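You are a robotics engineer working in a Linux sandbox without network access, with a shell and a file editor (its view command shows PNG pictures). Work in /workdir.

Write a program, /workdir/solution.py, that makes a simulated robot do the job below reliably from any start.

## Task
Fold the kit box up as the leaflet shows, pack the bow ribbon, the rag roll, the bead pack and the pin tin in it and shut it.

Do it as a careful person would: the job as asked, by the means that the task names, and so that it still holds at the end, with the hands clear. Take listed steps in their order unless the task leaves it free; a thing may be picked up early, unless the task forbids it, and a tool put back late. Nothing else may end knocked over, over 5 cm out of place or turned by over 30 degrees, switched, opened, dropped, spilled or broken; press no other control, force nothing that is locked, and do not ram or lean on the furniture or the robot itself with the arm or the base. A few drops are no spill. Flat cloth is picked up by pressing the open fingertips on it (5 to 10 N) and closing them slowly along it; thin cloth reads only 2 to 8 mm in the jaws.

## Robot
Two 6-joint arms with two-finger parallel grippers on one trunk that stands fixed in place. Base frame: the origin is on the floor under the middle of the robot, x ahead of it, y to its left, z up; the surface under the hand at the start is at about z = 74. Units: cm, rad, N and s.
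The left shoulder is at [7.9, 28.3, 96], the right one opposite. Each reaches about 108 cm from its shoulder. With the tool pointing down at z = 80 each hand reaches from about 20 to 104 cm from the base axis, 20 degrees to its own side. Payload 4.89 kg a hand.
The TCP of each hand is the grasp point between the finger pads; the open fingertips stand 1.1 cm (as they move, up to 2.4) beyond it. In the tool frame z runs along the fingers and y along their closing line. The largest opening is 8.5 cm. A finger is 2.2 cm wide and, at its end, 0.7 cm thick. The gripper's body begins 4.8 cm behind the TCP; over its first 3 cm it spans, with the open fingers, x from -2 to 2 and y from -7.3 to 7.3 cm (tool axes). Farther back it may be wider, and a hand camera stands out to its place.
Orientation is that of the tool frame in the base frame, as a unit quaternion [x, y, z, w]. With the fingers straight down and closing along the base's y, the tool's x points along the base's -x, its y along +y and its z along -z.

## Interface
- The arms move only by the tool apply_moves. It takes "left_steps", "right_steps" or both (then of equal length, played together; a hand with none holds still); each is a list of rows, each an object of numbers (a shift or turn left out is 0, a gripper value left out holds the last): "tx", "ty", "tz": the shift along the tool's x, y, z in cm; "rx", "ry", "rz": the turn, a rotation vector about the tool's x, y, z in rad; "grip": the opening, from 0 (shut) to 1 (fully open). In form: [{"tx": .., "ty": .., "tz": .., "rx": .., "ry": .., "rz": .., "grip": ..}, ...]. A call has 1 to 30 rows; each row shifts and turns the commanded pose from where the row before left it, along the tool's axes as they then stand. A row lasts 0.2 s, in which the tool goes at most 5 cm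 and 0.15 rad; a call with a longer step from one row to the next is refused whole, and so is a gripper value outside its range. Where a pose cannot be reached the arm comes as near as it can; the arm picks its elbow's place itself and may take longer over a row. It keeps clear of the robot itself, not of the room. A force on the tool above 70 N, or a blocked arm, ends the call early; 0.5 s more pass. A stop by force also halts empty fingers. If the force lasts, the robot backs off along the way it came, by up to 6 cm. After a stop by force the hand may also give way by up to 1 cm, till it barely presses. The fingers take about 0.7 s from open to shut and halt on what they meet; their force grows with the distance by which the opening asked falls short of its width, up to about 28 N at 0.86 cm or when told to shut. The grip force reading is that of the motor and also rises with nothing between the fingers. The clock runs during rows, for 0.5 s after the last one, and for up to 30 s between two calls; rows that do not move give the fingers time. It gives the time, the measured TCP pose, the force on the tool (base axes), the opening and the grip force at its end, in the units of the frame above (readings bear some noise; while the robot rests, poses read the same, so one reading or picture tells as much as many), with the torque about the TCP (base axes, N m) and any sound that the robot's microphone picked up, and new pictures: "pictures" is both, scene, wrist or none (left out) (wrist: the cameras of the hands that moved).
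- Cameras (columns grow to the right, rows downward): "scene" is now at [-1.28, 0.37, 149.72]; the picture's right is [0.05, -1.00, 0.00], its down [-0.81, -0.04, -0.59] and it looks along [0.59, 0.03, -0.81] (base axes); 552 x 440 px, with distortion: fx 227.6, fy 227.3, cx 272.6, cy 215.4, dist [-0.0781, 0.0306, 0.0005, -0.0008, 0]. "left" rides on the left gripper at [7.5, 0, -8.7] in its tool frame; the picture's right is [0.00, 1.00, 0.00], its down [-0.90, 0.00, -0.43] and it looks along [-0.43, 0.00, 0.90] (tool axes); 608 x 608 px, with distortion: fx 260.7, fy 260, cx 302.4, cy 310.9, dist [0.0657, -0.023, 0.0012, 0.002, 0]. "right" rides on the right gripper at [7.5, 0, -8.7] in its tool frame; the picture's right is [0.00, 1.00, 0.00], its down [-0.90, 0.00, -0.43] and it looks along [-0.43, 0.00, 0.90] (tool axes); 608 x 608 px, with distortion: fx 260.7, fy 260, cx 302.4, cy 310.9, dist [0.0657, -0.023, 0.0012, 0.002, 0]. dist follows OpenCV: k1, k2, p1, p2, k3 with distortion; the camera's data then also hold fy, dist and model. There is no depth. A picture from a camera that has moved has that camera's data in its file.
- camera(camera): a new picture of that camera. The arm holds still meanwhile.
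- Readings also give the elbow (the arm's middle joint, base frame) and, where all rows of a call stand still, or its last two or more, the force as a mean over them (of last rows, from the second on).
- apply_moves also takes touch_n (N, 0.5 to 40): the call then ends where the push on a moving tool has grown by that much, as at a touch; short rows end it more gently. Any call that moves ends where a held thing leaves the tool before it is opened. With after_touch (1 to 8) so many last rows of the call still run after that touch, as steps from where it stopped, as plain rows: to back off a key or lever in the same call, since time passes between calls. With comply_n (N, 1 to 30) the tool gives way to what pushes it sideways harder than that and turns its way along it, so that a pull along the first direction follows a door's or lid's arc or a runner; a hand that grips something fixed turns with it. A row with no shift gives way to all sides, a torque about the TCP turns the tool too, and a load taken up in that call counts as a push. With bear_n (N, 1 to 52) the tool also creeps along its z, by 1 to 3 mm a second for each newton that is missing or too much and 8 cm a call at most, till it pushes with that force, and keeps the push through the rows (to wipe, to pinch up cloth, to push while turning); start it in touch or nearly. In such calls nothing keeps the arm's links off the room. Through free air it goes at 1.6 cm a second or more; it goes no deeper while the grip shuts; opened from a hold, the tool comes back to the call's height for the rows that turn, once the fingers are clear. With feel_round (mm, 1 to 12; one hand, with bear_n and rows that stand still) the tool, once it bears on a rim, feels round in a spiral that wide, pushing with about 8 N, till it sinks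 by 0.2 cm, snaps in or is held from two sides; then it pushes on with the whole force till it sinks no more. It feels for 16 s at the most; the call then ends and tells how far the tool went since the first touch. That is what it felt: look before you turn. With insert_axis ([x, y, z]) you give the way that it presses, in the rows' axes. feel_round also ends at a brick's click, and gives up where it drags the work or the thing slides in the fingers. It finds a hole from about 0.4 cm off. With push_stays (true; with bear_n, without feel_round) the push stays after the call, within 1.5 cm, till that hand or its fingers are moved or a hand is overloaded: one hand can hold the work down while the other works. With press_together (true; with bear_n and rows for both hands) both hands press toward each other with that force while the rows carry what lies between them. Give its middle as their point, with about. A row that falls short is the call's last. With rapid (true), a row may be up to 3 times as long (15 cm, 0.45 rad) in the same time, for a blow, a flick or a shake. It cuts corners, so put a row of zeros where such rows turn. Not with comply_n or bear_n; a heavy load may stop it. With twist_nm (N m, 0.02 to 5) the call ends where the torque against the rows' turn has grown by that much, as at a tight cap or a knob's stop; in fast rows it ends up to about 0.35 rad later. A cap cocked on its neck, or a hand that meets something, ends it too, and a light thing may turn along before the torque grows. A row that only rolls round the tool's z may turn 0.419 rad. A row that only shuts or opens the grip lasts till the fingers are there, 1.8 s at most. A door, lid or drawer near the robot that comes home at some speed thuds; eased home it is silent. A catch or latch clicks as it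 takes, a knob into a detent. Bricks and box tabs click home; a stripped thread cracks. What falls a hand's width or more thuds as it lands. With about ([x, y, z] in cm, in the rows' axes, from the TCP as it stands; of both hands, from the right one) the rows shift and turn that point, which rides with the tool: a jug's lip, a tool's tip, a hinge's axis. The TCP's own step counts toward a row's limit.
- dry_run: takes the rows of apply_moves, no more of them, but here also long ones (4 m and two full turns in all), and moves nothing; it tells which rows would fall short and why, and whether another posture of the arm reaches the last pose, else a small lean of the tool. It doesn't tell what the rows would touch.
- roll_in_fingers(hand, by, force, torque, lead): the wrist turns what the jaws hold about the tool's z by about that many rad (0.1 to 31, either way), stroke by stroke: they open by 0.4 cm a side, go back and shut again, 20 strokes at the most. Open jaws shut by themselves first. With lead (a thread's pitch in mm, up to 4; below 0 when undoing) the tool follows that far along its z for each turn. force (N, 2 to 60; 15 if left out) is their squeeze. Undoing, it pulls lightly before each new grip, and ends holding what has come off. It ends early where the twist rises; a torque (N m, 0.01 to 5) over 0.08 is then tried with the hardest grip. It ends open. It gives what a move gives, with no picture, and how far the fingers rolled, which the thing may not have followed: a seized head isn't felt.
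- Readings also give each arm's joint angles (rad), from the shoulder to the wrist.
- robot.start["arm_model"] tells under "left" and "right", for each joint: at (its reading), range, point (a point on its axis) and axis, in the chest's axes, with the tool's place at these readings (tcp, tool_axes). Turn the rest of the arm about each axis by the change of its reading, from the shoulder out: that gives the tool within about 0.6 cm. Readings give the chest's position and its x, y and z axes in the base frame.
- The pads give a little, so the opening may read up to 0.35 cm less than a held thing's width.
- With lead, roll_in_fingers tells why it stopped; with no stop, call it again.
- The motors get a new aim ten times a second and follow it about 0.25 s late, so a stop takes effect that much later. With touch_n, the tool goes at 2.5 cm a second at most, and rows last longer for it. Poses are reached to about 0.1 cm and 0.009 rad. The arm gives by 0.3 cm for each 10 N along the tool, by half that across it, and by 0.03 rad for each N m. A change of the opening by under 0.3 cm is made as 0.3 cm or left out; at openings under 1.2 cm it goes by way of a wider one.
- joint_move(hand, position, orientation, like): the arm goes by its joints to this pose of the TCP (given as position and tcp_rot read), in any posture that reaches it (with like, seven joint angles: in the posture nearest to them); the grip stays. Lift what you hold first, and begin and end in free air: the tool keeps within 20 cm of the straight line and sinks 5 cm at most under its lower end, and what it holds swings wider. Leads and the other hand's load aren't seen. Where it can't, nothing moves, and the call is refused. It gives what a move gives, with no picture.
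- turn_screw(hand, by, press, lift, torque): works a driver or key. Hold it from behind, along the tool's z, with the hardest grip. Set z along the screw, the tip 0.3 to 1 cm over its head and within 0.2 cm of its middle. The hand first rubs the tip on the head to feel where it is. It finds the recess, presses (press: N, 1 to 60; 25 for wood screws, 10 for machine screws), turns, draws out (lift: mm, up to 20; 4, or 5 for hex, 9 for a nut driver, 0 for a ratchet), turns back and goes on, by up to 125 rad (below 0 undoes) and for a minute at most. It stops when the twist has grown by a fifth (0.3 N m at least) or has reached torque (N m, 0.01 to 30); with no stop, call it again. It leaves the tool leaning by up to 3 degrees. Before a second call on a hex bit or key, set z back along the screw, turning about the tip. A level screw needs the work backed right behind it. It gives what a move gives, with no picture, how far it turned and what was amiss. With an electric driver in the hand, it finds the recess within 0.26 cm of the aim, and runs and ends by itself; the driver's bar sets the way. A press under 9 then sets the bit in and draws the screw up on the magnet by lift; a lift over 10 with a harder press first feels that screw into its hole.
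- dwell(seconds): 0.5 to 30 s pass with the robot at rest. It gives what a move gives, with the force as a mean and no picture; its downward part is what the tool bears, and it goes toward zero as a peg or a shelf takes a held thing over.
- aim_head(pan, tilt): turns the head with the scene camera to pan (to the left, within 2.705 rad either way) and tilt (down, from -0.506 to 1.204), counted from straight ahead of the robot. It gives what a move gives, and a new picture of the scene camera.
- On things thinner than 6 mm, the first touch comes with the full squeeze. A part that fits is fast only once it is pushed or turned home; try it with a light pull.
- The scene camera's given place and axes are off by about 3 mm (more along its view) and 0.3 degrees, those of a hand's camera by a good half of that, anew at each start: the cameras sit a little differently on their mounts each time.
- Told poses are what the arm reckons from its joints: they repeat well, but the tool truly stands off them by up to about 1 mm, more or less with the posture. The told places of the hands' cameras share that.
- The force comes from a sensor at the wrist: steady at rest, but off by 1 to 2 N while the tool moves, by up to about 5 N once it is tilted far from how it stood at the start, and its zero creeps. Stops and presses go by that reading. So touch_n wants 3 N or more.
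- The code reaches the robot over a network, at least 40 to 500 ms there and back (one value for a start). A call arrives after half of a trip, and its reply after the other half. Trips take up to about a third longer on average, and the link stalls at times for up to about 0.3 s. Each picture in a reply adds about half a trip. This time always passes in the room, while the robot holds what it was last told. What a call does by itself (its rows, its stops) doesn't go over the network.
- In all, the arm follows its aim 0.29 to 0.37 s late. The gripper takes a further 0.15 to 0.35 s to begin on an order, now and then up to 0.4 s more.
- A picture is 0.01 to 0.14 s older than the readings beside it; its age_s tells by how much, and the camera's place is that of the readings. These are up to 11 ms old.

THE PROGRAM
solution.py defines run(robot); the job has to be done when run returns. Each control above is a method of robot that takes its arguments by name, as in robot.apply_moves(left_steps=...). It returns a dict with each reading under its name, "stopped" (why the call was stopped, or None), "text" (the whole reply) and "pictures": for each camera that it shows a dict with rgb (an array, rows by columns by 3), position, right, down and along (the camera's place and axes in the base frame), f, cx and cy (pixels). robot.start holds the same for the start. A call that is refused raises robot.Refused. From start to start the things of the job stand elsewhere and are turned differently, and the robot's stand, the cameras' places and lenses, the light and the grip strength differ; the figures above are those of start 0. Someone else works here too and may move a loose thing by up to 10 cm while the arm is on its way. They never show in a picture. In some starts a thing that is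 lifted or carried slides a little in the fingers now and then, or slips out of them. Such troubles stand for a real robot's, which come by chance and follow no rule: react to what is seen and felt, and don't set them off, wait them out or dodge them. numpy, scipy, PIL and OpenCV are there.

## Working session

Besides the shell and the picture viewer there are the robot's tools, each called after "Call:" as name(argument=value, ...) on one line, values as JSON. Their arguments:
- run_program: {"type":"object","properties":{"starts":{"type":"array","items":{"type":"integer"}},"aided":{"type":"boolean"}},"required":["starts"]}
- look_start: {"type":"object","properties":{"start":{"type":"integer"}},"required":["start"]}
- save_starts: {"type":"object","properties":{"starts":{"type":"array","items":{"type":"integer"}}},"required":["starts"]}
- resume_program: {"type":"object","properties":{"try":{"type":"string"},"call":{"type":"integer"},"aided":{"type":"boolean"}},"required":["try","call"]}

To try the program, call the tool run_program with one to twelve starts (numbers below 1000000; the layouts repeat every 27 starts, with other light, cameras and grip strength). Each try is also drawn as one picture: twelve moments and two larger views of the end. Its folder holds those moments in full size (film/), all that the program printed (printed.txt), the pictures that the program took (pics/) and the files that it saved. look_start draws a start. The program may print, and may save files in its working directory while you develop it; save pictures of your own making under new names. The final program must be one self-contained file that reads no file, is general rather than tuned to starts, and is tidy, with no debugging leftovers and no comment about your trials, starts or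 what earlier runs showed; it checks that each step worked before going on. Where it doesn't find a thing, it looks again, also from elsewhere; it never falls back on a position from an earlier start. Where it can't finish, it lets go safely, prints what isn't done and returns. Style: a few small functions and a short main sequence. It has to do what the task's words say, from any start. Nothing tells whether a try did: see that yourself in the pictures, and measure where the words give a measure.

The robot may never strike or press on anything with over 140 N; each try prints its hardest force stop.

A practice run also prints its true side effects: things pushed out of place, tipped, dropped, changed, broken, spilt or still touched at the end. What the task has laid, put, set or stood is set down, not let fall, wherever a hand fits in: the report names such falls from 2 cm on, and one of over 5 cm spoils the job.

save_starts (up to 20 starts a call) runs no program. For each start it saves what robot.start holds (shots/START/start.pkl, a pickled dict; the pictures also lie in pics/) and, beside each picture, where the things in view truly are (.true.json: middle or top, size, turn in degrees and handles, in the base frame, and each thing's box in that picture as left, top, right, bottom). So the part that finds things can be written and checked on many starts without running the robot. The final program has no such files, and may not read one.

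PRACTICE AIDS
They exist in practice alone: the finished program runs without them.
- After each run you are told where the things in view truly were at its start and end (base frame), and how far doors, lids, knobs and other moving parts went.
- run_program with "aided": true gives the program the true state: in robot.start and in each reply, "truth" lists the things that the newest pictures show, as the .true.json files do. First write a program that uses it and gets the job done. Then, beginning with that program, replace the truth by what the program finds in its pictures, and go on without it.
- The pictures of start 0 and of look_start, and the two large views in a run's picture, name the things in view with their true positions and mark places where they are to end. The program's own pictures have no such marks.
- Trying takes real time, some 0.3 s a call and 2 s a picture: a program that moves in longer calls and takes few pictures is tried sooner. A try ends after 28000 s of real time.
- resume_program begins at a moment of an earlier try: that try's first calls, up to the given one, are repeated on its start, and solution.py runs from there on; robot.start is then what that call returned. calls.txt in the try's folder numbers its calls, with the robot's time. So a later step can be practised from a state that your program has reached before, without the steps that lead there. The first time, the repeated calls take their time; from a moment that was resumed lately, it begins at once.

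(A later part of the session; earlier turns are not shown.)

```bash
cd /workdir && cat src/b_see.py src/c_rig.py
```

```text
# ---------------------------------------------------------------- pictures

GRID = np.stack(np.meshgrid(np.arange(0., 140), np.arange(-130., 80), TABLE, indexing='ij'), -1)[:, :, 0]


class View:
    """A picture with its camera and the arms' spheres, which hide parts of it."""

    def __init__(self, name, picture, arms, mount):
        self.name, self.lens, self.arms = name, picture, arms
        self.colour = cv2.GaussianBlur(np.log(picture['rgb'].astype(np.float32) + 12), (0, 0), 0.8)
        self.remount(mount)

    def remount(self, mount):
        """mount is how the camera truly sits off its told place: a shift and a turn in its own axes."""
        axes = np.array([self.lens[key] for key in ('right', 'down', 'along')], float)
        self.eye = self.lens['position'] + mount[:3] @ axes
        self.axes = Rotation.from_rotvec(mount[3:], degrees=True).as_matrix().T @ axes

    def project(self, points):
        d = (points - self.eye) @ self.axes.T
        x, y = np.moveaxis(d[..., :2] / np.maximum(d[..., 2:], 0.1), -1, 0)
        k1, k2, p1, p2, k3 = self.lens['dist']
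        r2 = np.minimum(x * x + y * y, 2.8)
        g = 1 + r2 * (k1 + r2 * (k2 + r2 * k3))
        return np.stack([self.lens['f'] * (x * g + 2 * p1 * x * y + p2 * (r2 + 2 * x * x)) + self.lens['cx'],
                         self.lens['fy'] * (y * g + p1 * (r2 + 2 * y * y) + 2 * p2 * x * y) + self.lens['cy']], -1)

    def read(self, pixels):
        """Logarithms of red, green and blue at an array of rows of pixels."""
        return cv2.remap(self.colour, pixels.astype(np.float32), None, cv2.INTER_LINEAR, borderMode=cv2.BORDER_REPLICATE)

    def shows(self, points):
        pixels, rays, spheres = self.project(points), points - self.eye, self.arms - self.eye
        inside = np.all((pixels > 6) & (pixels < np.array(self.colour.shape[1::-1]) - 6), -1)
        along, far2 = unit(rays) @ spheres.T, (spheres ** 2).sum(1)
        size = np.tile(RADII, 2) * 1.15 + 0.3
        hit = (along > size) & (along < np.linalg.norm(rays, axis=-1)[..., None]) & (far2 - along ** 2 < size ** 2)
        return inside & (rays @ self.axes[2] > 1) & ~hit.any(-1)


def edges(view, points, ways, reach):
    """Edges that cross the normals of lines at points, within reach pixels.

    Gives their offsets and strengths, and by how many pixels each line moves for a cm along x, y and z.
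    """
    pixels = view.project(points)
    slopes = (view.project(points[:, None] + 0.01 * np.eye(3)) - pixels[:, None]) / 0.01
    along = unit(np.einsum('ni,nij->nj', ways, slopes))
    normals, steps = along[:, ::-1] * [1, -1], np.arange(-reach - 2, reach + 3)
    lines = pixels[:, None] + steps[:, None] * normals[:, None]
    colour = sum(view.read(lines + k * along[:, None]) for k in (-3, -1.5, 0, 1.5, 3)) / 5
    rise = norm(colour[:, 2:] - colour[:, :-2]) / 2
    before, at, after = rise[:, :-2], rise[:, 1:-1], rise[:, 2:]
    peak = (at >= before) & (at > after)
    offsets = steps[2:-2] + peak * (after - before) / (2 * np.maximum(2 * at - before - after, 1e-6))
    return offsets, peak * at ** 2 / (at ** 2 + 0.05 ** 2), np.einsum('nij,nj->ni', slopes, normals)


def nearest(offsets, strengths, spread):
    """For each line, the weight and offset of the edge that suits it best."""
    weights = strengths * np.exp(-(offsets / spread) ** 2 / 2)
    return weights.max(1), offsets[np.arange(len(offsets)), weights.argmax(1)]


def traits(view, points):
    """Warmth, greenness and brightness at a grid of points, against those of the blue table; and where they count."""
    def sample(grid):
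        colour = view.read(view.project(grid))
        near = norm(grid - view.eye) < 3 * (view.eye[2] - TABLE)
        return colour @ np.array([[1, 0, -1], [-0.5, 1, -0.5], [1 / 3] * 3]).T, view.shows(grid) & near & (colour.max(2) > 3.6)
    (values, seen), (table, lit) = sample(points), sample(GRID[::2, ::2])
    table = table[lit & (table[..., 2] > 4)]
    if len(table) < 100:
        return np.moveaxis(values, 2, 0), 0 * seen
    return np.moveaxis(values - np.median(table[table[:, 0] <= np.percentile(table[:, 0], 16)], 0), 2, 0), seen


def surfaces(views):
    """Maps of the table's plane: where it looks like the table, like paper and like card or wood."""
    votes, counts = 0, 0
    for view in views:
        (warmth, _, light), seen = traits(view, GRID)
        seen = seen * (light > -0.9)
        votes += seen * np.array([warmth < 0.13, (warmth > 0.15) & (warmth < 0.38), warmth > 0.4])
        counts += seen
    return votes / np.maximum(counts, 1)


def filled(outlines, place, shape=GRID.shape[:2], corner=GRID[0, 0]):
    """Map of the cells that outlines cover at a place (origin, yaw)."""
    mask = np.zeros(shape, np.float32)
    for outline in outlines:
        cv2.fillPoly(mask, [np.int32(16 * (placed(outline, place) - corner)[:, 1::-1])], 1, shift=4)
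    return mask


def peak(scores, yaws, grid):
    """The highest score in a stack of maps, and its place."""
    k, *at = np.unravel_index(np.argmax(scores), np.shape(scores))
    return scores[k][tuple(at)], (grid[tuple(at)], float(yaws[k]))


def match(thing, inside, around, outside):
    """Score and place where one map is high within the inside outlines, and another in the outside ones round them."""
    yaws, scores = range(-180, 180, 3), []
    for yaw in yaws:
        core, halo = (filled(outlines, (0, yaw), (81, 81), -40) for outlines in (inside, outside))
        halo *= 1 - core
        scores.append(sum(cv2.filter2D(np.float32(image), -1, mask / mask.sum() / 2, borderType=cv2.BORDER_CONSTANT)
                          for image, mask in ((thing, core), (around, halo))))
    return peak(scores, yaws, GRID)


BLANK = [panel[3] for panel in PANELS.values()]
BOARD = rectangle(-5.5, 5.5, -17, 17)


def find_things(views):
    """The least score, the places of the blank, the board and the leaflet's foot, and the table's outline."""
    table, paper, card = surfaces(views)
    a, blank = match(card - table, BLANK, table - card, [outline + 3 * heading(way) for outline in BLANK for way in range(0, 360, 45)])
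    b, board = match(card + paper - table, [BOARD * 0.95], table - card - paper, [rectangle(-8, 8, -19.5, 19.5)])
    known = ndimage.binary_dilation(filled(BLANK, blank) + filled([BOARD], board), iterations=2)
    parts = ndimage.label(ndimage.binary_opening(table > 0.6, np.ones((3, 3))) | known)[0]
    top = (parts == np.bincount(parts[known]).argmax()) & (table > 0.6)
    outline = GRID[top][ConvexHull(GRID[top][:, :2]).vertices]
    free = known | (filled([outline], (0, 0)) == 0)
    c, leaflet = match(np.where(free, -1, card + paper - table), [rectangle(-20, 20, 0.5, 5)], table - card - paper, [rectangle(-24, 24, -3, 1.5)])
    return min(a + 0.2, b + 0.1, c), blank, board, leaflet, outline


# Width, length and height of the goods; all but the bead pack are round.
GOODS = {'bow ribbon': (5.4, 5.4, 2.5), 'rag roll': (5.2, 5.2, 2.6), 'bead pack': (4.4, 6.0, 2.4), 'pin tin': (5.0, 5.0, 2.2)}


def good_outline(name):
    width, length, height = GOODS[name]
    if width != length:
        return rectangle(-width / 2, width / 2, -length / 2, length / 2, height)
    return np.array([width / 2 * heading(a) + height * Z for a in range(0, 360, 15)])


def good_points(name, place):
    top = sheet(good_outline(name))
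    return placed(np.r_[top, top * [1, 1, 0.4]], place)


def edge_map(values, seen):
    """Edges of a stack of maps, as complex numbers with twice their normals' angles and a size of up to 1."""
    slopes = ndimage.gaussian_filter(values, (0, 0.7, 0.7), (0, 1, 0)) + 1j * ndimage.gaussian_filter(values, (0, 0.7, 0.7), (0, 0, 1))
    return seen * (slopes ** 2).sum(0) / ((np.abs(slopes) ** 2).sum(0) + 0.04 ** 2)


def rim_match(lines, outline):
    """Map of how well edges run along an outline, with four cells to a cm."""
    points, ways = trace(outline, 0.4)
    return -np.mean([(np.roll(lines, -np.int32(np.round(4 * point[:2])), (0, 1)) * (way[0] - 1j * way[1]) ** 2).real
                     for point, way in zip(points, ways)], 0)


def find_goods(view, near, table):
    """Score and place of each good's best match within 24 cm of a point and within the table's outline."""
    grid = np.stack(np.meshgrid(*[np.arange(-24, 24, 0.25) + middle for middle in near[:2]], TABLE, indexing='ij'), -1)[:, :, 0]
    (warmth, green, light), seen = top = traits(view, grid + 2.9 * Z)
    lines = 0.85 * edge_map(*top) + 0.4 * edge_map(*traits(view, grid + 0.6 * Z))
    plain, tin, mean, square = (ndimage.uniform_filter(1.0 * image, 13) for image in (
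        seen * (warmth > 0.11) * (warmth < 0.55) * (green < 0.13), seen * (green > 0.13), light, light ** 2))
    check = square - mean ** 2 > 0.2 ** 2
    looks = {'bow ribbon': plain * ~check, 'rag roll': plain * check, 'bead pack': plain * ~check, 'pin tin': tin * 1.4}
    found = {}
    for name, like in looks.items():
        yaws = range(0, 180 if name == 'bead pack' else 1, 4)
        weight = np.clip(2.5 * like - 0.9, 0, 1) * (depth_inside(table, grid) > 0)
        found[name] = peak([weight * rim_match(lines, placed(good_outline(name), (0, yaw))) for yaw in yaws], yaws, grid)
    return found


def leaflet_points(place):
    return placed(np.array([(x, 9.65 + s * 10.2 * (1 - z / 28), z) for x in np.linspace(-21.5, 21.5, 36)
                            for z in np.linspace(0, 27, 24) for s in (1, -1)]), place)


# ---------------------------------------------------------------- moving and planning

Option = namedtuple('Option', 'cost poses data', defaults=[None])
Rated = namedtuple('Rated', 'score room spheres option')
Choice = namedtuple('Choice', 'score room hand job other')


class Task:
    """The ways to do a step: options for one hand, and maybe pins for the other, all in the box frame.

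    The touched panels are no obstacles, the resting ones need the table under them, and tips holds the
    box's own turn and shift at each pose.
    """

    def __init__(self, angles, jobs, pins=(), touched=(), held=(), resting=(), hands=tuple(SIDE), tips=()):
        self.jobs, self.pins, self.hands, self.tips = jobs, pins, hands, tips
        self.resting = None if resting is None else np.concatenate([PANELS[name].outline for name in ('base', *resting)])
        self.card, self.untouched = (standing(card_points(angles, [n for n in PANELS if n not in skip]), tips)
                                     for skip in (held, touched))


def standing(points, all_of_them=False):
    return cKDTree(np.r_[NOTHING, points if all_of_them else points[points[:, 2] > 0.8]])


def parking(hand, swing):
    way = heading(swing * SIDE[hand])
    return shoulder(hand) + 44 * way + 9 * Z, upright(-way), 8.5


class Cell:
    """The robot with its commanded poses, and what is known of the box and the things round it."""

    def __init__(self, robot):
        self.robot, self.reply = robot, robot.start
        self.aim = {hand: self.measured(hand) for hand in SIDE}
        self.mounts, self.trust = {camera: np.zeros(6) for camera in ('scene', *SIDE)}, np.eye(12) / 0.18 ** 2
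        self.place, self.board, self.angles = (TABLE * Z, 0.0), None, dict.fromkeys(PANELS, 0.0)
        self.table, self.fixtures, self.things, self.goods = rectangle(-200, 200, -200, 200), cKDTree(STAND), {}, {}

    def measured(self, hand):
        R = Rotation.from_quat(self.reply[hand + '_tcp_rot']).as_matrix()
        gap = float(np.clip(self.reply[hand + '_finger_gap'], 0, 8.5))
        return self.reply[hand + '_position'] + tip_length(gap) * R[:, 2], R, gap

    def force(self, hand):
        return np.array(self.reply[hand + '_wrist_force'], float)

    def avoid(self, **things):
        """Note the points of things that the arms keep clear of."""
        self.things.update(things)
        self.fixtures = cKDTree(np.concatenate([STAND, *self.things.values()]))

    def view(self, camera):
        self.reply = {**self.reply, **self.robot.camera(camera=camera)}
        return self.shown(camera)

    def shown(self, camera):
        arms = np.concatenate([arm_spheres(hand, [self.measured(hand)])[0][0] for hand in SIDE])
        return View(camera, self.reply['pictures'][camera], arms, self.mounts[camera])

    def wait(self, seconds):
        self.reply = self.robot.dwell(seconds=seconds)

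    def rows(self, hand, poses, step):
        """Rows for apply_moves, each with the number of the pose that it leads to."""
        for k, ((tip0, R0, gap0), (tip1, R1, gap1)) in enumerate(zip([self.aim[hand]] + poses, poses)):
            shift = tip1 - tip_length(gap1) * R1[:, 2] - tip0 + tip_length(gap0) * R0[:, 2]
            turn = Rotation.from_matrix(R0.T @ R1).as_rotvec()
            n = 1 + int(max(norm(shift) / step, norm(turn) / 0.145))
            for i in range(n):
                axes = R0 @ Rotation.from_rotvec(turn * i / n).as_matrix()
                values = np.r_[axes.T @ shift / n, turn / n, gap1 / 8.5]
                yield k, dict(zip(('tx', 'ty', 'tz', 'rx', 'ry', 'rz', 'grip'), map(float, values)))

    def move(self, hand, poses, step=4.5, holding=False, **options):
        """Go through poses of the base frame; tells whether the last one was reached."""
        numbers, rows = zip(*self.rows(hand, poses, step))
        for i in range(0, len(rows), 30):
            self.reply = self.robot.apply_moves(**{hand + '_steps': list(rows[i:i + 30])}, **options)
            done = not self.reply['stopped'] and 'out of reach' not in self.reply['text']
            if not done:
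                break
        if done and 'bear_n' not in options:
            self.aim[hand] = poses[-1]
            return True
        tip, R, gap = self.measured(hand)
        self.aim[hand] = tip + (tip_length(poses[-1][2]) - tip_length(gap)) * R[:, 2], R, poses[-1][2]
        lost = re.search(r'row (\d+).*left the tool', self.reply['text'])
        if lost and not holding:
            return self.move(hand, poses[numbers[min(i + int(lost[1]), len(rows) - 1)]:], step, **options)
        return done

    def work(self, hand, poses, step=4.5, **options):
        """Go through poses of the box frame; tells whether the last one was reached."""
        return self.move(hand, posed(poses, self.place), step, **options)

    def room(self, hand, poses, place, card, tips=(), load=0.0):
        """Spheres of the arm at poses of the base frame, and at each pose its least margin."""
        spheres, joints = arm_spheres(hand, poses)
        local = unplaced(spheres, place)
        for k, (R, t) in enumerate(tips):
            local[k::len(tips)] = (local[k::len(tips)] - t) @ R
        sizes = RADII.copy()
        sizes[TIPS] += load - 1
        things = self.fixtures.query(spheres, distance_upper_bound=9)[0] - sizes
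        walls = card.query(local, distance_upper_bound=7.5)[0] - sizes
        table = (spheres[..., 2] - sizes - TABLE)[:, TIPS.stop:]
        return spheres, np.min([joints, things.min(1), 3 * walls.min(1), 3 * table.min(1)], 0)

    def route(self, hand, goal, load=0.0):
        """Poses that lead through free air to a pose of the base frame, or None."""
        start, card = self.aim[hand], standing(card_points(self.angles))
        other = arm_spheres(OTHER[hand], [self.aim[OTHER[hand]]])[0]
        spheres, room = self.room(hand, [goal], self.place, card, load=load)
        if apart(spheres, other)[0] < 0.5 or room[0] < -1:
            return None
        dice, best = np.random.default_rng(0), (-0.7, None)
        for attempt in range(250):
            stops = [start, goal]
            if attempt:
                direct, spread = [start] + blend(hand, start, goal), 3 + attempt / 12
                at = np.sort(dice.choice([0, 0, 0.25, 0.5, 0.75, 1, 1], dice.integers(1, 3)))
                lift = spread * dice.uniform(-0.3, 1.3) * Z
                stops[1:1] = [shifted(direct[round(t * (len(direct) - 1))], lift + dice.normal(0, spread / 2, 3) * [1, 1, 0])
                              for t in at]
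            path = [pose for a, b in zip(stops, stops[1:]) for pose in blend(hand, a, b) + [b]]
            spheres, room = self.room(hand, [start] + path, self.place, card, load=load)
            room = np.minimum(room, apart(spheres, other) - 1)
            gone = np.r_[0, np.cumsum(norm(np.diff(spheres, axis=0)).max(1))]
            wanted = np.min([room[0] + gone / 8, room[-1] + (gone[-1] - gone) / 8, 0 * gone + 2], 0)
            best = max(best, ((room - wanted).min(), path), key=lambda item: item[0])
            if best[0] > -0.15:
                break
        return best[1]

    def travel(self, hand, goal):
        """Go through free air to a pose of the base frame; the other arm makes way if it has to."""
        path, other = self.route(hand, goal), OTHER[hand]
        nearby = [shifted(self.aim[other], by + 12 * SIDE[other] * k * Y) for k in (1, 0) for by in (8 * Z, 18 * Z, 10 * (X + Z))]
        for aside in [parking(other, swing) for swing in (25, 55, 85, 115)] + nearby:
            if path is None:
                way = self.route(other, aside)
                path = way and self.move(other, way) and self.route(hand, goal) or None
        if path is None or not self.move(hand, path + [goal] * 2):
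            raise Failed(f'the {hand} arm finds no free way')

    def ranked(self, hand, options, place, card, tips):
        if not options:
            return []
        poses = posed([pose for option in options for pose in option.poses], place)
        spheres, room = self.room(hand, poses, place, card, tips)
        wraps = np.abs(np.diff(wrist_roll(hand, *stack(poses)).reshape(len(options), -1))).max(1, initial=0) > np.pi
        rooms = room.reshape(len(options), -1).min(1) - 9 * wraps
        rated = [Rated(min(room, 2.5) - option.cost, room, s, option)
                 for option, s, room in zip(options, np.split(spheres, len(options)), rooms) if room > -1]
        return sorted(rated, key=lambda item: -item.score)

    def idle(self, hand, place, n):
        """Options for a hand with nothing to do: stay, or swing aside."""
        poses = [self.aim[hand]] + [parking(hand, swing) for swing in (25, 55, 85, 115)]
        return [Option(0.05 * k, posed([pose], inverse(place)) * n) for k, pose in enumerate(poses)]

    def choose(self, task, place):
        """The hand, its job and the other hand's part with the most room all round."""
        best = Choice(-9, -9, None, None, None)
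        support = 9 if task.resting is None else depth_inside(self.table, placed(task.resting, place)).min() + 1
        for hand in task.hands if support > -1 else ():
            jobs = self.ranked(hand, task.jobs, place, task.untouched, task.tips)
            others = jobs and self.ranked(OTHER[hand], task.pins or self.idle(OTHER[hand], place, len(task.tips) or 1),
                                          place, task.card, task.tips)
            for job, other in itertools.product(jobs[:30], others[:200]):
                room, cost = min(job.room, other.room, support, 2.5), job.option.cost + other.option.cost
                if room - cost > best.score:
                    room = min(room, apart(job.spheres, other.spheres).min() - (1 if task.pins else 3))
                    best = max(best, Choice(room - cost, room, hand, job.option, other.option), key=lambda item: item.score)
        return best

    def bring(self, choice):
        """Take both hands to the first poses of their parts."""
        if choice.room < -0.3:
            raise Failed('there is no room for the hands')
        for hand, option in [(OTHER[choice.hand], choice.other), (choice.hand, choice.job)] * 2:
            goal = posed(option.poses[:1], self.place)[0]
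            if norm(goal[0] - self.aim[hand][0]) + np.abs(goal[1] - self.aim[hand][1]).max() + abs(goal[2] - self.aim[hand][2]) > 0.01:
                self.travel(hand, goal)
```

```bash
cd /workdir && cat src/d_fit.py src/d_look.py
```

```text
# ---------------------------------------------------------------- measuring the box

def flat_lines(name):
    """Points on both rims of a panel's cut edges, each with its direction and the normals of the faces that meet there."""
    points, ways = trace(PANELS[name].outline, 0.8)
    out = np.cross(ways, Z)
    out *= np.sign(((points - points.mean(0)) * out).sum(1, keepdims=True))
    creases = [panel for key, panel in PANELS.items() if name in (key, panel.parent)]
    cut = np.all([np.abs((points - panel.crease) @ panel.way) > 0.05 for panel in creases], 0) & (name != 'base')
    return np.concatenate([np.stack([points + 0.15 * face, ways, out, face + 0 * out], 1)[cut] for face in (Z, -Z)])


def crease_lines(name, angle):
    """The like for the outside and the inside of a well bent crease, in the axes of the flat parent."""
    _, crease, way, outline = PANELS[name]
    points, _ = trace(outline, 0.8)
    points = points[(np.abs((points - crease) @ way) < 0.05) & (angle > 30)]
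    axis = np.cross(way, Z)
    face, inward = rot(axis, angle) @ Z, rot(axis, angle / 2) @ Z
    lines = [(-0.17 * inward, axis, -Z, -face), (0.15 / max(cos(angle / 2), 0.5) * inward, axis, 0 * Z, 0 * Z)]
    return np.concatenate([points[:, None] * [[1], [0], [0], [0]] + line for line in lines])


HINGES = list(PANELS)[1:]
CUTS = {name: flat_lines(name) for name in PANELS}
HULLS = {name: ConvexHull(panel.outline[:, :2]).equations for name, panel in PANELS.items()}
MOVES = np.array([[name in family(hinge) for hinge in HINGES] for name in PANELS])


def sighted(views, place, angles, names):
    """For each view, the points of the named panels' edges that it should show, their directions and panels."""
    frames = {name: folded(name, angles) for name in PANELS}
    parts = [(name, name, CUTS[name]) for name in names]
    parts += [(PANELS[name].parent, name, crease_lines(name, angles[name])) for name in names if name != 'base']
    lines = np.concatenate([flat @ frames[owner][0].T for owner, _, flat in parts])
    points = lines[:, 0] + np.concatenate([frames[owner][1] + 0 * flat[:, 0] for owner, _, flat in parts])
    owners, mates = (np.concatenate([[list(PANELS).index(part[k])] * len(part[2]) for part in parts]).astype(int) for k in (0, 1))
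    inside = norm(lines[:, 2]) == 0
    for view in views:
        eye = unplaced(view.eye, place)
        rays = unit(eye - points)
        seen = (np.einsum('nij,nj->ni', lines[:, 2:], rays).max(1) > 0.1) | inside
        seen &= np.abs((rays * lines[:, 1]).sum(1)) < 0.95
        for k, (name, (R, t)) in enumerate(frames.items()):
            start, way = (points - t) @ R - 0.15 * Z, rays @ R
            far = -start[:, 2] / np.where(np.abs(way[:, 2]) < 1e-6, 1e-6, way[:, 2])
            within = ((start + far[:, None] * way)[:, :2] @ HULLS[name][:, :2].T + HULLS[name][:, 2]).max(1) < 0.2
            seen &= ~(within & (far > 0) & (inside | (owners != k) & (mates != k)))
        seen[seen] = view.shows(placed(points[seen], place))
        if seen.any():
            yield view, placed(points[seen], place), lines[seen, 1] @ rot(Z, place[1]).T, owners[seen]


def support(views, place, angles, names, spread):
    """For each point of the panels' edges in sight, how well the pictures bear it out."""
    return np.concatenate([[]] + [nearest(*edges(view, points, ways, 4)[:2], spread)[0]
                                  for view, points, ways, _ in sighted(views, place, angles, names)])


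def turn_rates(points, slopes, centre, axis):
    """Pixels that lines move for each degree of a turn about an axis."""
    return np.radians(np.cross(points - centre, slopes) @ axis)


def shift_search(views, place, angles, names):
    """The score and place, within 2.4 cm and 5 degrees, that put the panels' edges best onto those seen."""
    steps = np.array(list(itertools.product(*[np.linspace(-size, size, 17) for size in (2.4, 2.4, 5)])), np.float32)
    scores = -norm(steps * [1, 1, 0.4])
    for view, points, ways, _ in sighted(views, place, angles, names):
        points, ways = points[::3], ways[::3]
        _, strengths, slopes = edges(view, points, ways, 45)
        table = np.max([np.roll(strengths, k, 1) * np.exp(-k * k / 10) for k in range(-5, 6)], 0) - 0.4
        rates = np.c_[slopes[:, :2], turn_rates(points, slopes, place[0], Z)].astype(np.float32)
        scores += np.take_along_axis(table, np.clip(rates @ steps.T + 45.5, 0, 90).astype(int), 1).sum(0)
    best = steps[scores.argmax()]
    return scores.max(), (place[0] + best * [1, 1, 0], place[1] + best[2])


def hinge_search(views, place, angles, name):
    """The angles with that bend of one crease which suits the pictures best."""
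    names = family(name)
    step, best = 1.5 if 'lid' in names else 3, (-np.inf, angles)
    for angle in np.arange(-30 if name in EARS else -3, 100 if name in ROLL + LID[:2] else 125, step):
        trial = {**angles, name: angle}
        if name == 'inner':
            trial['top'] = angle
        if name == 'back' and angles['lid'] > 5:
            trial['lid'] += angles['back'] - angle
        score = (support(views, place, trial, names, 2) - 0.45).sum() - abs(angle - angles[name]) / 15
        best = max(best, (score, trial), key=lambda item: item[0])
    return best[1]


def refine(cell, views, place, angles, doubt):
    """Fit the place, the angles and the cameras' mounts; doubt is how far each may be from what was thought."""
    now = np.r_[place[0][:2], place[1], [angles[name] for name in HINGES], cell.mounts['left'], cell.mounts['right']]
    thought, prior = now.copy(), block_diag(np.diag(1 / np.square(doubt)), cell.trust)
    mounts = dict(cell.mounts)
    for spread in (3, 2.2, 1.6, 1.3, 1.1, 1.1):
        normal, pull = prior.copy(), prior @ (thought - now)
        for view in views:
            view.remount(mounts[view.name])
        for view, points, ways, owners in sighted(views, place, angles, PANELS):
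            offsets, strengths, slopes = edges(view, points, ways, 7)
            weights, misses = nearest(offsets, strengths, spread)
            rates = np.zeros((len(points), len(now)))
            rates[:, :3] = np.c_[slopes[:, :2], turn_rates(points, slopes, place[0], Z)]
            for k, name in enumerate(HINGES):
                parent, crease, way, _ = PANELS[name]
                centre, end = placed(on_panel(parent, angles, np.array([crease, crease + np.cross(way, Z)])), place)
                rates[:, 3 + k] = MOVES[owners, k] * turn_rates(points, slopes, centre, end - centre)
            at = len(doubt) + 6 * list(SIDE).index(view.name)
            rates[:, at:at + 6] = -np.c_[slopes @ view.axes.T, turn_rates(points, slopes, view.eye, view.axes.T)]
            normal += rates.T @ (rates * weights[:, None]) / 40
            pull += rates.T @ (misses * weights) / 40
        now += np.linalg.solve(normal, pull)
        place, angles = (np.r_[now[:2], TABLE], now[2]), {**angles, **dict(zip(HINGES, now[3:]))}
        mounts.update(zip(SIDE, now[-12:].reshape(2, 6)))
    return place, angles, mounts, np.linalg.inv(normal)


def fit(cell, views, expected, starts):
    """The mean support of the edges, and the box's place, angles, the mounts and their covariance."""
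    moved = [name for hinge in expected for name in family(hinge)]
    steady = [name for name in PANELS if name not in moved]
    place = max((shift_search(views, start, cell.angles, steady) for start in starts), key=lambda item: item[0])[1]
    fast = SIDES + EARS[:2] + ROLL if locked(cell.angles) else ()
    doubt, fits = [1, 1, 2] + [8 if name in moved else 0.1 if name in fast else 3 for name in HINGES], []
    for share in (1, 0.4)[:len(expected) or 1]:
        angles = {**cell.angles, **{name: share * angle for name, angle in expected.items()}}
        for name in [name for name in expected if name != 'top'] * min(len(expected), 2):
            angles = hinge_search(views, place, angles, name)
        for name in [name for name in moved if name in EARS and name not in expected]:
            angles = hinge_search(views, place, angles, name)
        found = refine(cell, views, place, angles, doubt)
        weights = support(views, *found[:2], PANELS, 1.5)
        fits.append(((weights - 0.45).sum(), weights.sum() / (len(weights) + 20), found))
    return max(fits, key=lambda item: item[0])[1:]


def measure(cell, views, expected):
    """Fit the box to the pictures, near its place or else farther round it; tells whether they bear the fit out."""
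    origin, yaw = cell.place
    around = [(origin + (x, y, 0), yaw + turn) for x, y, turn in itertools.product(range(-12, 13, 4), range(-12, 13, 4), (-9, 0, 9))]
    for starts in ([cell.place], around):
        score, found = fit(cell, views, expected, starts)
        if score > 0.56:
            cell.place, cell.angles, cell.mounts, covariance = found
            cell.trust = np.linalg.inv(covariance[-12:, -12:])
            return True
    return False


def unmoved(cell, hand, least=0.5):
    """Whether a glance from where the hand stands shows the box's edges where they were."""
    weights = support([cell.view(hand)], cell.place, cell.angles, PANELS, 2.5)
    return weights.sum() >= least * len(weights)


# ---------------------------------------------------------------- looking

def sight(target, way, slant, roll, far):
    """A pose from which the hand's camera sees a point clear of the fingers."""
    R = rot(Z, way) @ rot(Y, slant) @ upright(heading(roll)) @ rot(Y, 8.5)
    eye = target + far * (sin(slant) * heading(way) + cos(slant) * Z)
    return eye - R @ [7.5, 0, -8.7 - tip_length(8.5)], R, 8.5


def view_from(cell, hand, target, way, far=30, slants=(30, 15)):
    """A picture of a point of the box frame, taken as nearly from that way as an arm allows."""
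    now, jobs = cell.aim[hand][1][:, 0] @ rot(Z, cell.place[1]), []
    for turn, slant, roll in itertools.product((0, 30, -30, 60, -60, 90, -90, 180), slants, range(0, 360, 45)):
        pose = sight(np.array(target, float), way + turn, slant, roll, far)
        jobs.append(Option(abs(turn) / 60 + abs(slant - slants[0]) / 20 + norm(pose[1][:, 0] - now) / 3, [pose]))
    for hands in ((hand,), tuple(SIDE)):
        choice = cell.choose(Task(cell.angles, jobs, hands=hands, resting=None), cell.place)
        if choice.room > 1:
            break
    cell.bring(choice)
    return cell.view(choice.hand)


def look(cell, hand, **expected):
    """Measure the box from two sides; the named panels may have turned to anywhere round the expected angles."""
    cell.angles.update(expected)
    name = ['base', *expected][-1]
    target = on_panel(name, cell.angles, PANELS[name].outline.mean(0))
    way, slants = np.degrees(np.arctan2(PANELS[name].way[1], PANELS[name].way[0])), (30, 15)
    if 'lid' in expected:
        target, way, slants = on_panel('lid', cell.angles, 22 * Y), 0, (45, 30)
    views = []
    for attempt in range(3):
        for turn in (0, 180):
            views.append(view_from(cell, hand, target if attempt == 0 else 5 * Y, way + turn + 60 * attempt, 30 + 4 * attempt, slants))
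        if measure(cell, views, expected):
            return
    raise Failed('the box is not to be seen as it should be')


def note_things(cell, views):
    """Find the blank, the board, the leaflet and the table; tells whether all were clearly seen."""
    score, cell.place, cell.board, leaflet, cell.table = find_things(views)
    cell.avoid(board=placed(sheet(BOARD + 0.9 * Z), cell.board), leaflet=leaflet_points(leaflet),
               goods=placed(sheet(rectangle(-3, 3, -15.5, 15.5, 3.4)), cell.board))
    return score > 0.7


def survey(cell):
    """Find everything on the table, then measure the blank and how the hands' cameras sit."""
    views, (pan, _) = [cell.shown(camera) for camera in cell.mounts], cell.reply['head pan, tilt']
    for hand in SIDE:
        cell.move(hand, [raised(cell.aim[hand], max(0, TABLE + 31 - cell.aim[hand][0][2]))])
    for swing, turn in ((55, 0), (25, -0.4), (0, 0.4)):
        for hand in SIDE:
            cell.travel(hand, parking(hand, swing))
        cell.reply = cell.robot.aim_head(pan=pan + turn, tilt=0.85)
        views += [cell.view(camera) for camera in (cell.mounts if turn else ['scene'])]
        if note_things(cell, views):
            break
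    else:
        raise Failed('the blank, the goods board or the leaflet is not to be seen')
    near = [view_from(cell, hand, (0, y, 0), way, 34, (20, 35, 50)) for hand in SIDE for y, way in ((-4, 0), (-10, 270), (14, 180))]
    note_things(cell, views + near)
    if not measure(cell, near, {}):
        look(cell, 'right')


# ---------------------------------------------------------------- making room

def sliding(angles, shift, turn):
    """Slide the box by a standing side wall; without a turn, open fingertips on its base will do."""
    walls, grips, jobs = [name for name in SIDES if angles[name] > 70], [], []
    for name, y, camera, lean in itertools.product(walls, (0, 4, -4), (1, -1), (0, 25, -25, 45, -45)):
        _, crease, way, _ = PANELS[name]
        grip = crease + 3 * way + y * Y, rot(Z, lean) @ np.column_stack([camera * Y, np.cross(-way, camera * Y), -way]), 0.0
        grips.append((abs(lean) / 100, carried([grip], *folded(name, angles))[0], shift))
    for a, b in itertools.product(range(0, 360, 90), range(0, 360, 30)) if turn == 0 else ():
        grips.append((1, (0.3 * Z + 2.5 * heading(a), upright(heading(b)), 8.0), shift + 0.6 * unit(shift)))
    for cost, grip, by in grips:
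        path, gap = [posed([grip], (t * by, t * turn))[0] for t in np.linspace(0, 1, 12)], max(grip[2], 3)
        jobs.append(Option(cost, [raised(gaping(grip, gap), 7), grip, path[-1], raised(gaping(path[-1], gap), 7)], path))
    tips = [(np.eye(3), 0 * Z)] * 2 + [(rot(Z, turn), shift)] * 2
    return Task(angles, jobs, touched=('base', *walls), resting=None, tips=tips)


def slide(cell, step):
    """Shift and turn the box by a step in its own frame."""
    choice = cell.choose(sliding(cell.angles, step * [1, 1, 0], step[2]), cell.place)
    cell.bring(choice)
    hand, (_, (_, grip, end, clear), path) = choice.hand, choice.job
    if unmoved(cell, hand, 0.4):
        if grip[2] == 0:
            cell.work(hand, [gaping(grip, 3)] + [grip] * 6 + path + [end] + [gaping(end, 3)] * 5, step=1.2)
        else:
            cell.work(hand, [raised(grip, 1.5), grip], step=2)
            cell.work(hand, [grip] * 5 + path, step=1.2, bear_n=14)
        cell.work(hand, [clear], step=2)
        cell.place = stepped(cell.place, step)
    look(cell, hand)


def stepped(place, step):
    return placed(step * [1, 1, 0], place), place[1] + step[2]


def way_free(cell, card, step):
    """Whether the box can slide by a step, on the table and clear of all else."""
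    places = [stepped(cell.place, t * step) for t in np.linspace(1, 0, 8)]
    if depth_inside(cell.table, placed(PANELS['base'].outline, places[0])).min() < 1:
        return False
    gaps = [cell.fixtures.query(placed(card, place), distance_upper_bound=3)[0].min() for place in places]
    return gaps[0] > 1.5 and min(gaps) > min(gaps[-1], 1.5) - 0.3


def best_slide(cell, tasks):
    """The room for the tasks after the best slide, less the way's cost; and that slide, or None."""
    turns = range(-48, 49, 6) if max(cell.angles[name] for name in SIDES) > 70 else [0]
    steps = np.array(list(itertools.product(range(-24, 25, 2), range(-24, 25, 2), turns)), float)
    costs = norm(steps * [1, 1, 0.3]) / 15
    keep = (costs > 0) & ((costs < 0.7) | (np.sum(steps / [2, 2, 6], 1) % 3 == 0))
    card, best = card_points(cell.angles)[::3], (min(cell.choose(task, cell.place).room for task in tasks) + 0.3, None)
    for cost, step in sorted(zip(costs[keep], steps[keep]), key=lambda item: item[0]):
        score = 1.5 - cost
        if score < best[0]:
            break
        if way_free(cell, card, step):
            for task in tasks:
                score = min(score, cell.choose(task, stepped(cell.place, step)).room - cost) if score > best[0] else score
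            if score > best[0] and cell.choose(sliding(cell.angles, step * [1, 1, 0], step[2]), cell.place).room > 0.2:
                best = score, step
    return best


def make_room(cell, *tasks):
    """Slide the box to where all the tasks have room."""
    for _ in range(4):
        if min(cell.choose(task, cell.place).room for task in tasks) > 0.3:
            return
        step = best_slide(cell, tasks)[1]
        if step is None:
            return
        slide(cell, step)


def approach(cell, task):
    """Bring the hands to a task, and see that the box is still in its place."""
    for least in (0.5, 0.4, 0.3, 0.2):
        make_room(cell, task)
        choice = cell.choose(task, cell.place)
        cell.bring(choice)
        if unmoved(cell, choice.hand, least):
            return choice
        look(cell, choice.hand)
    raise Failed('the box does not stay in its place')
```

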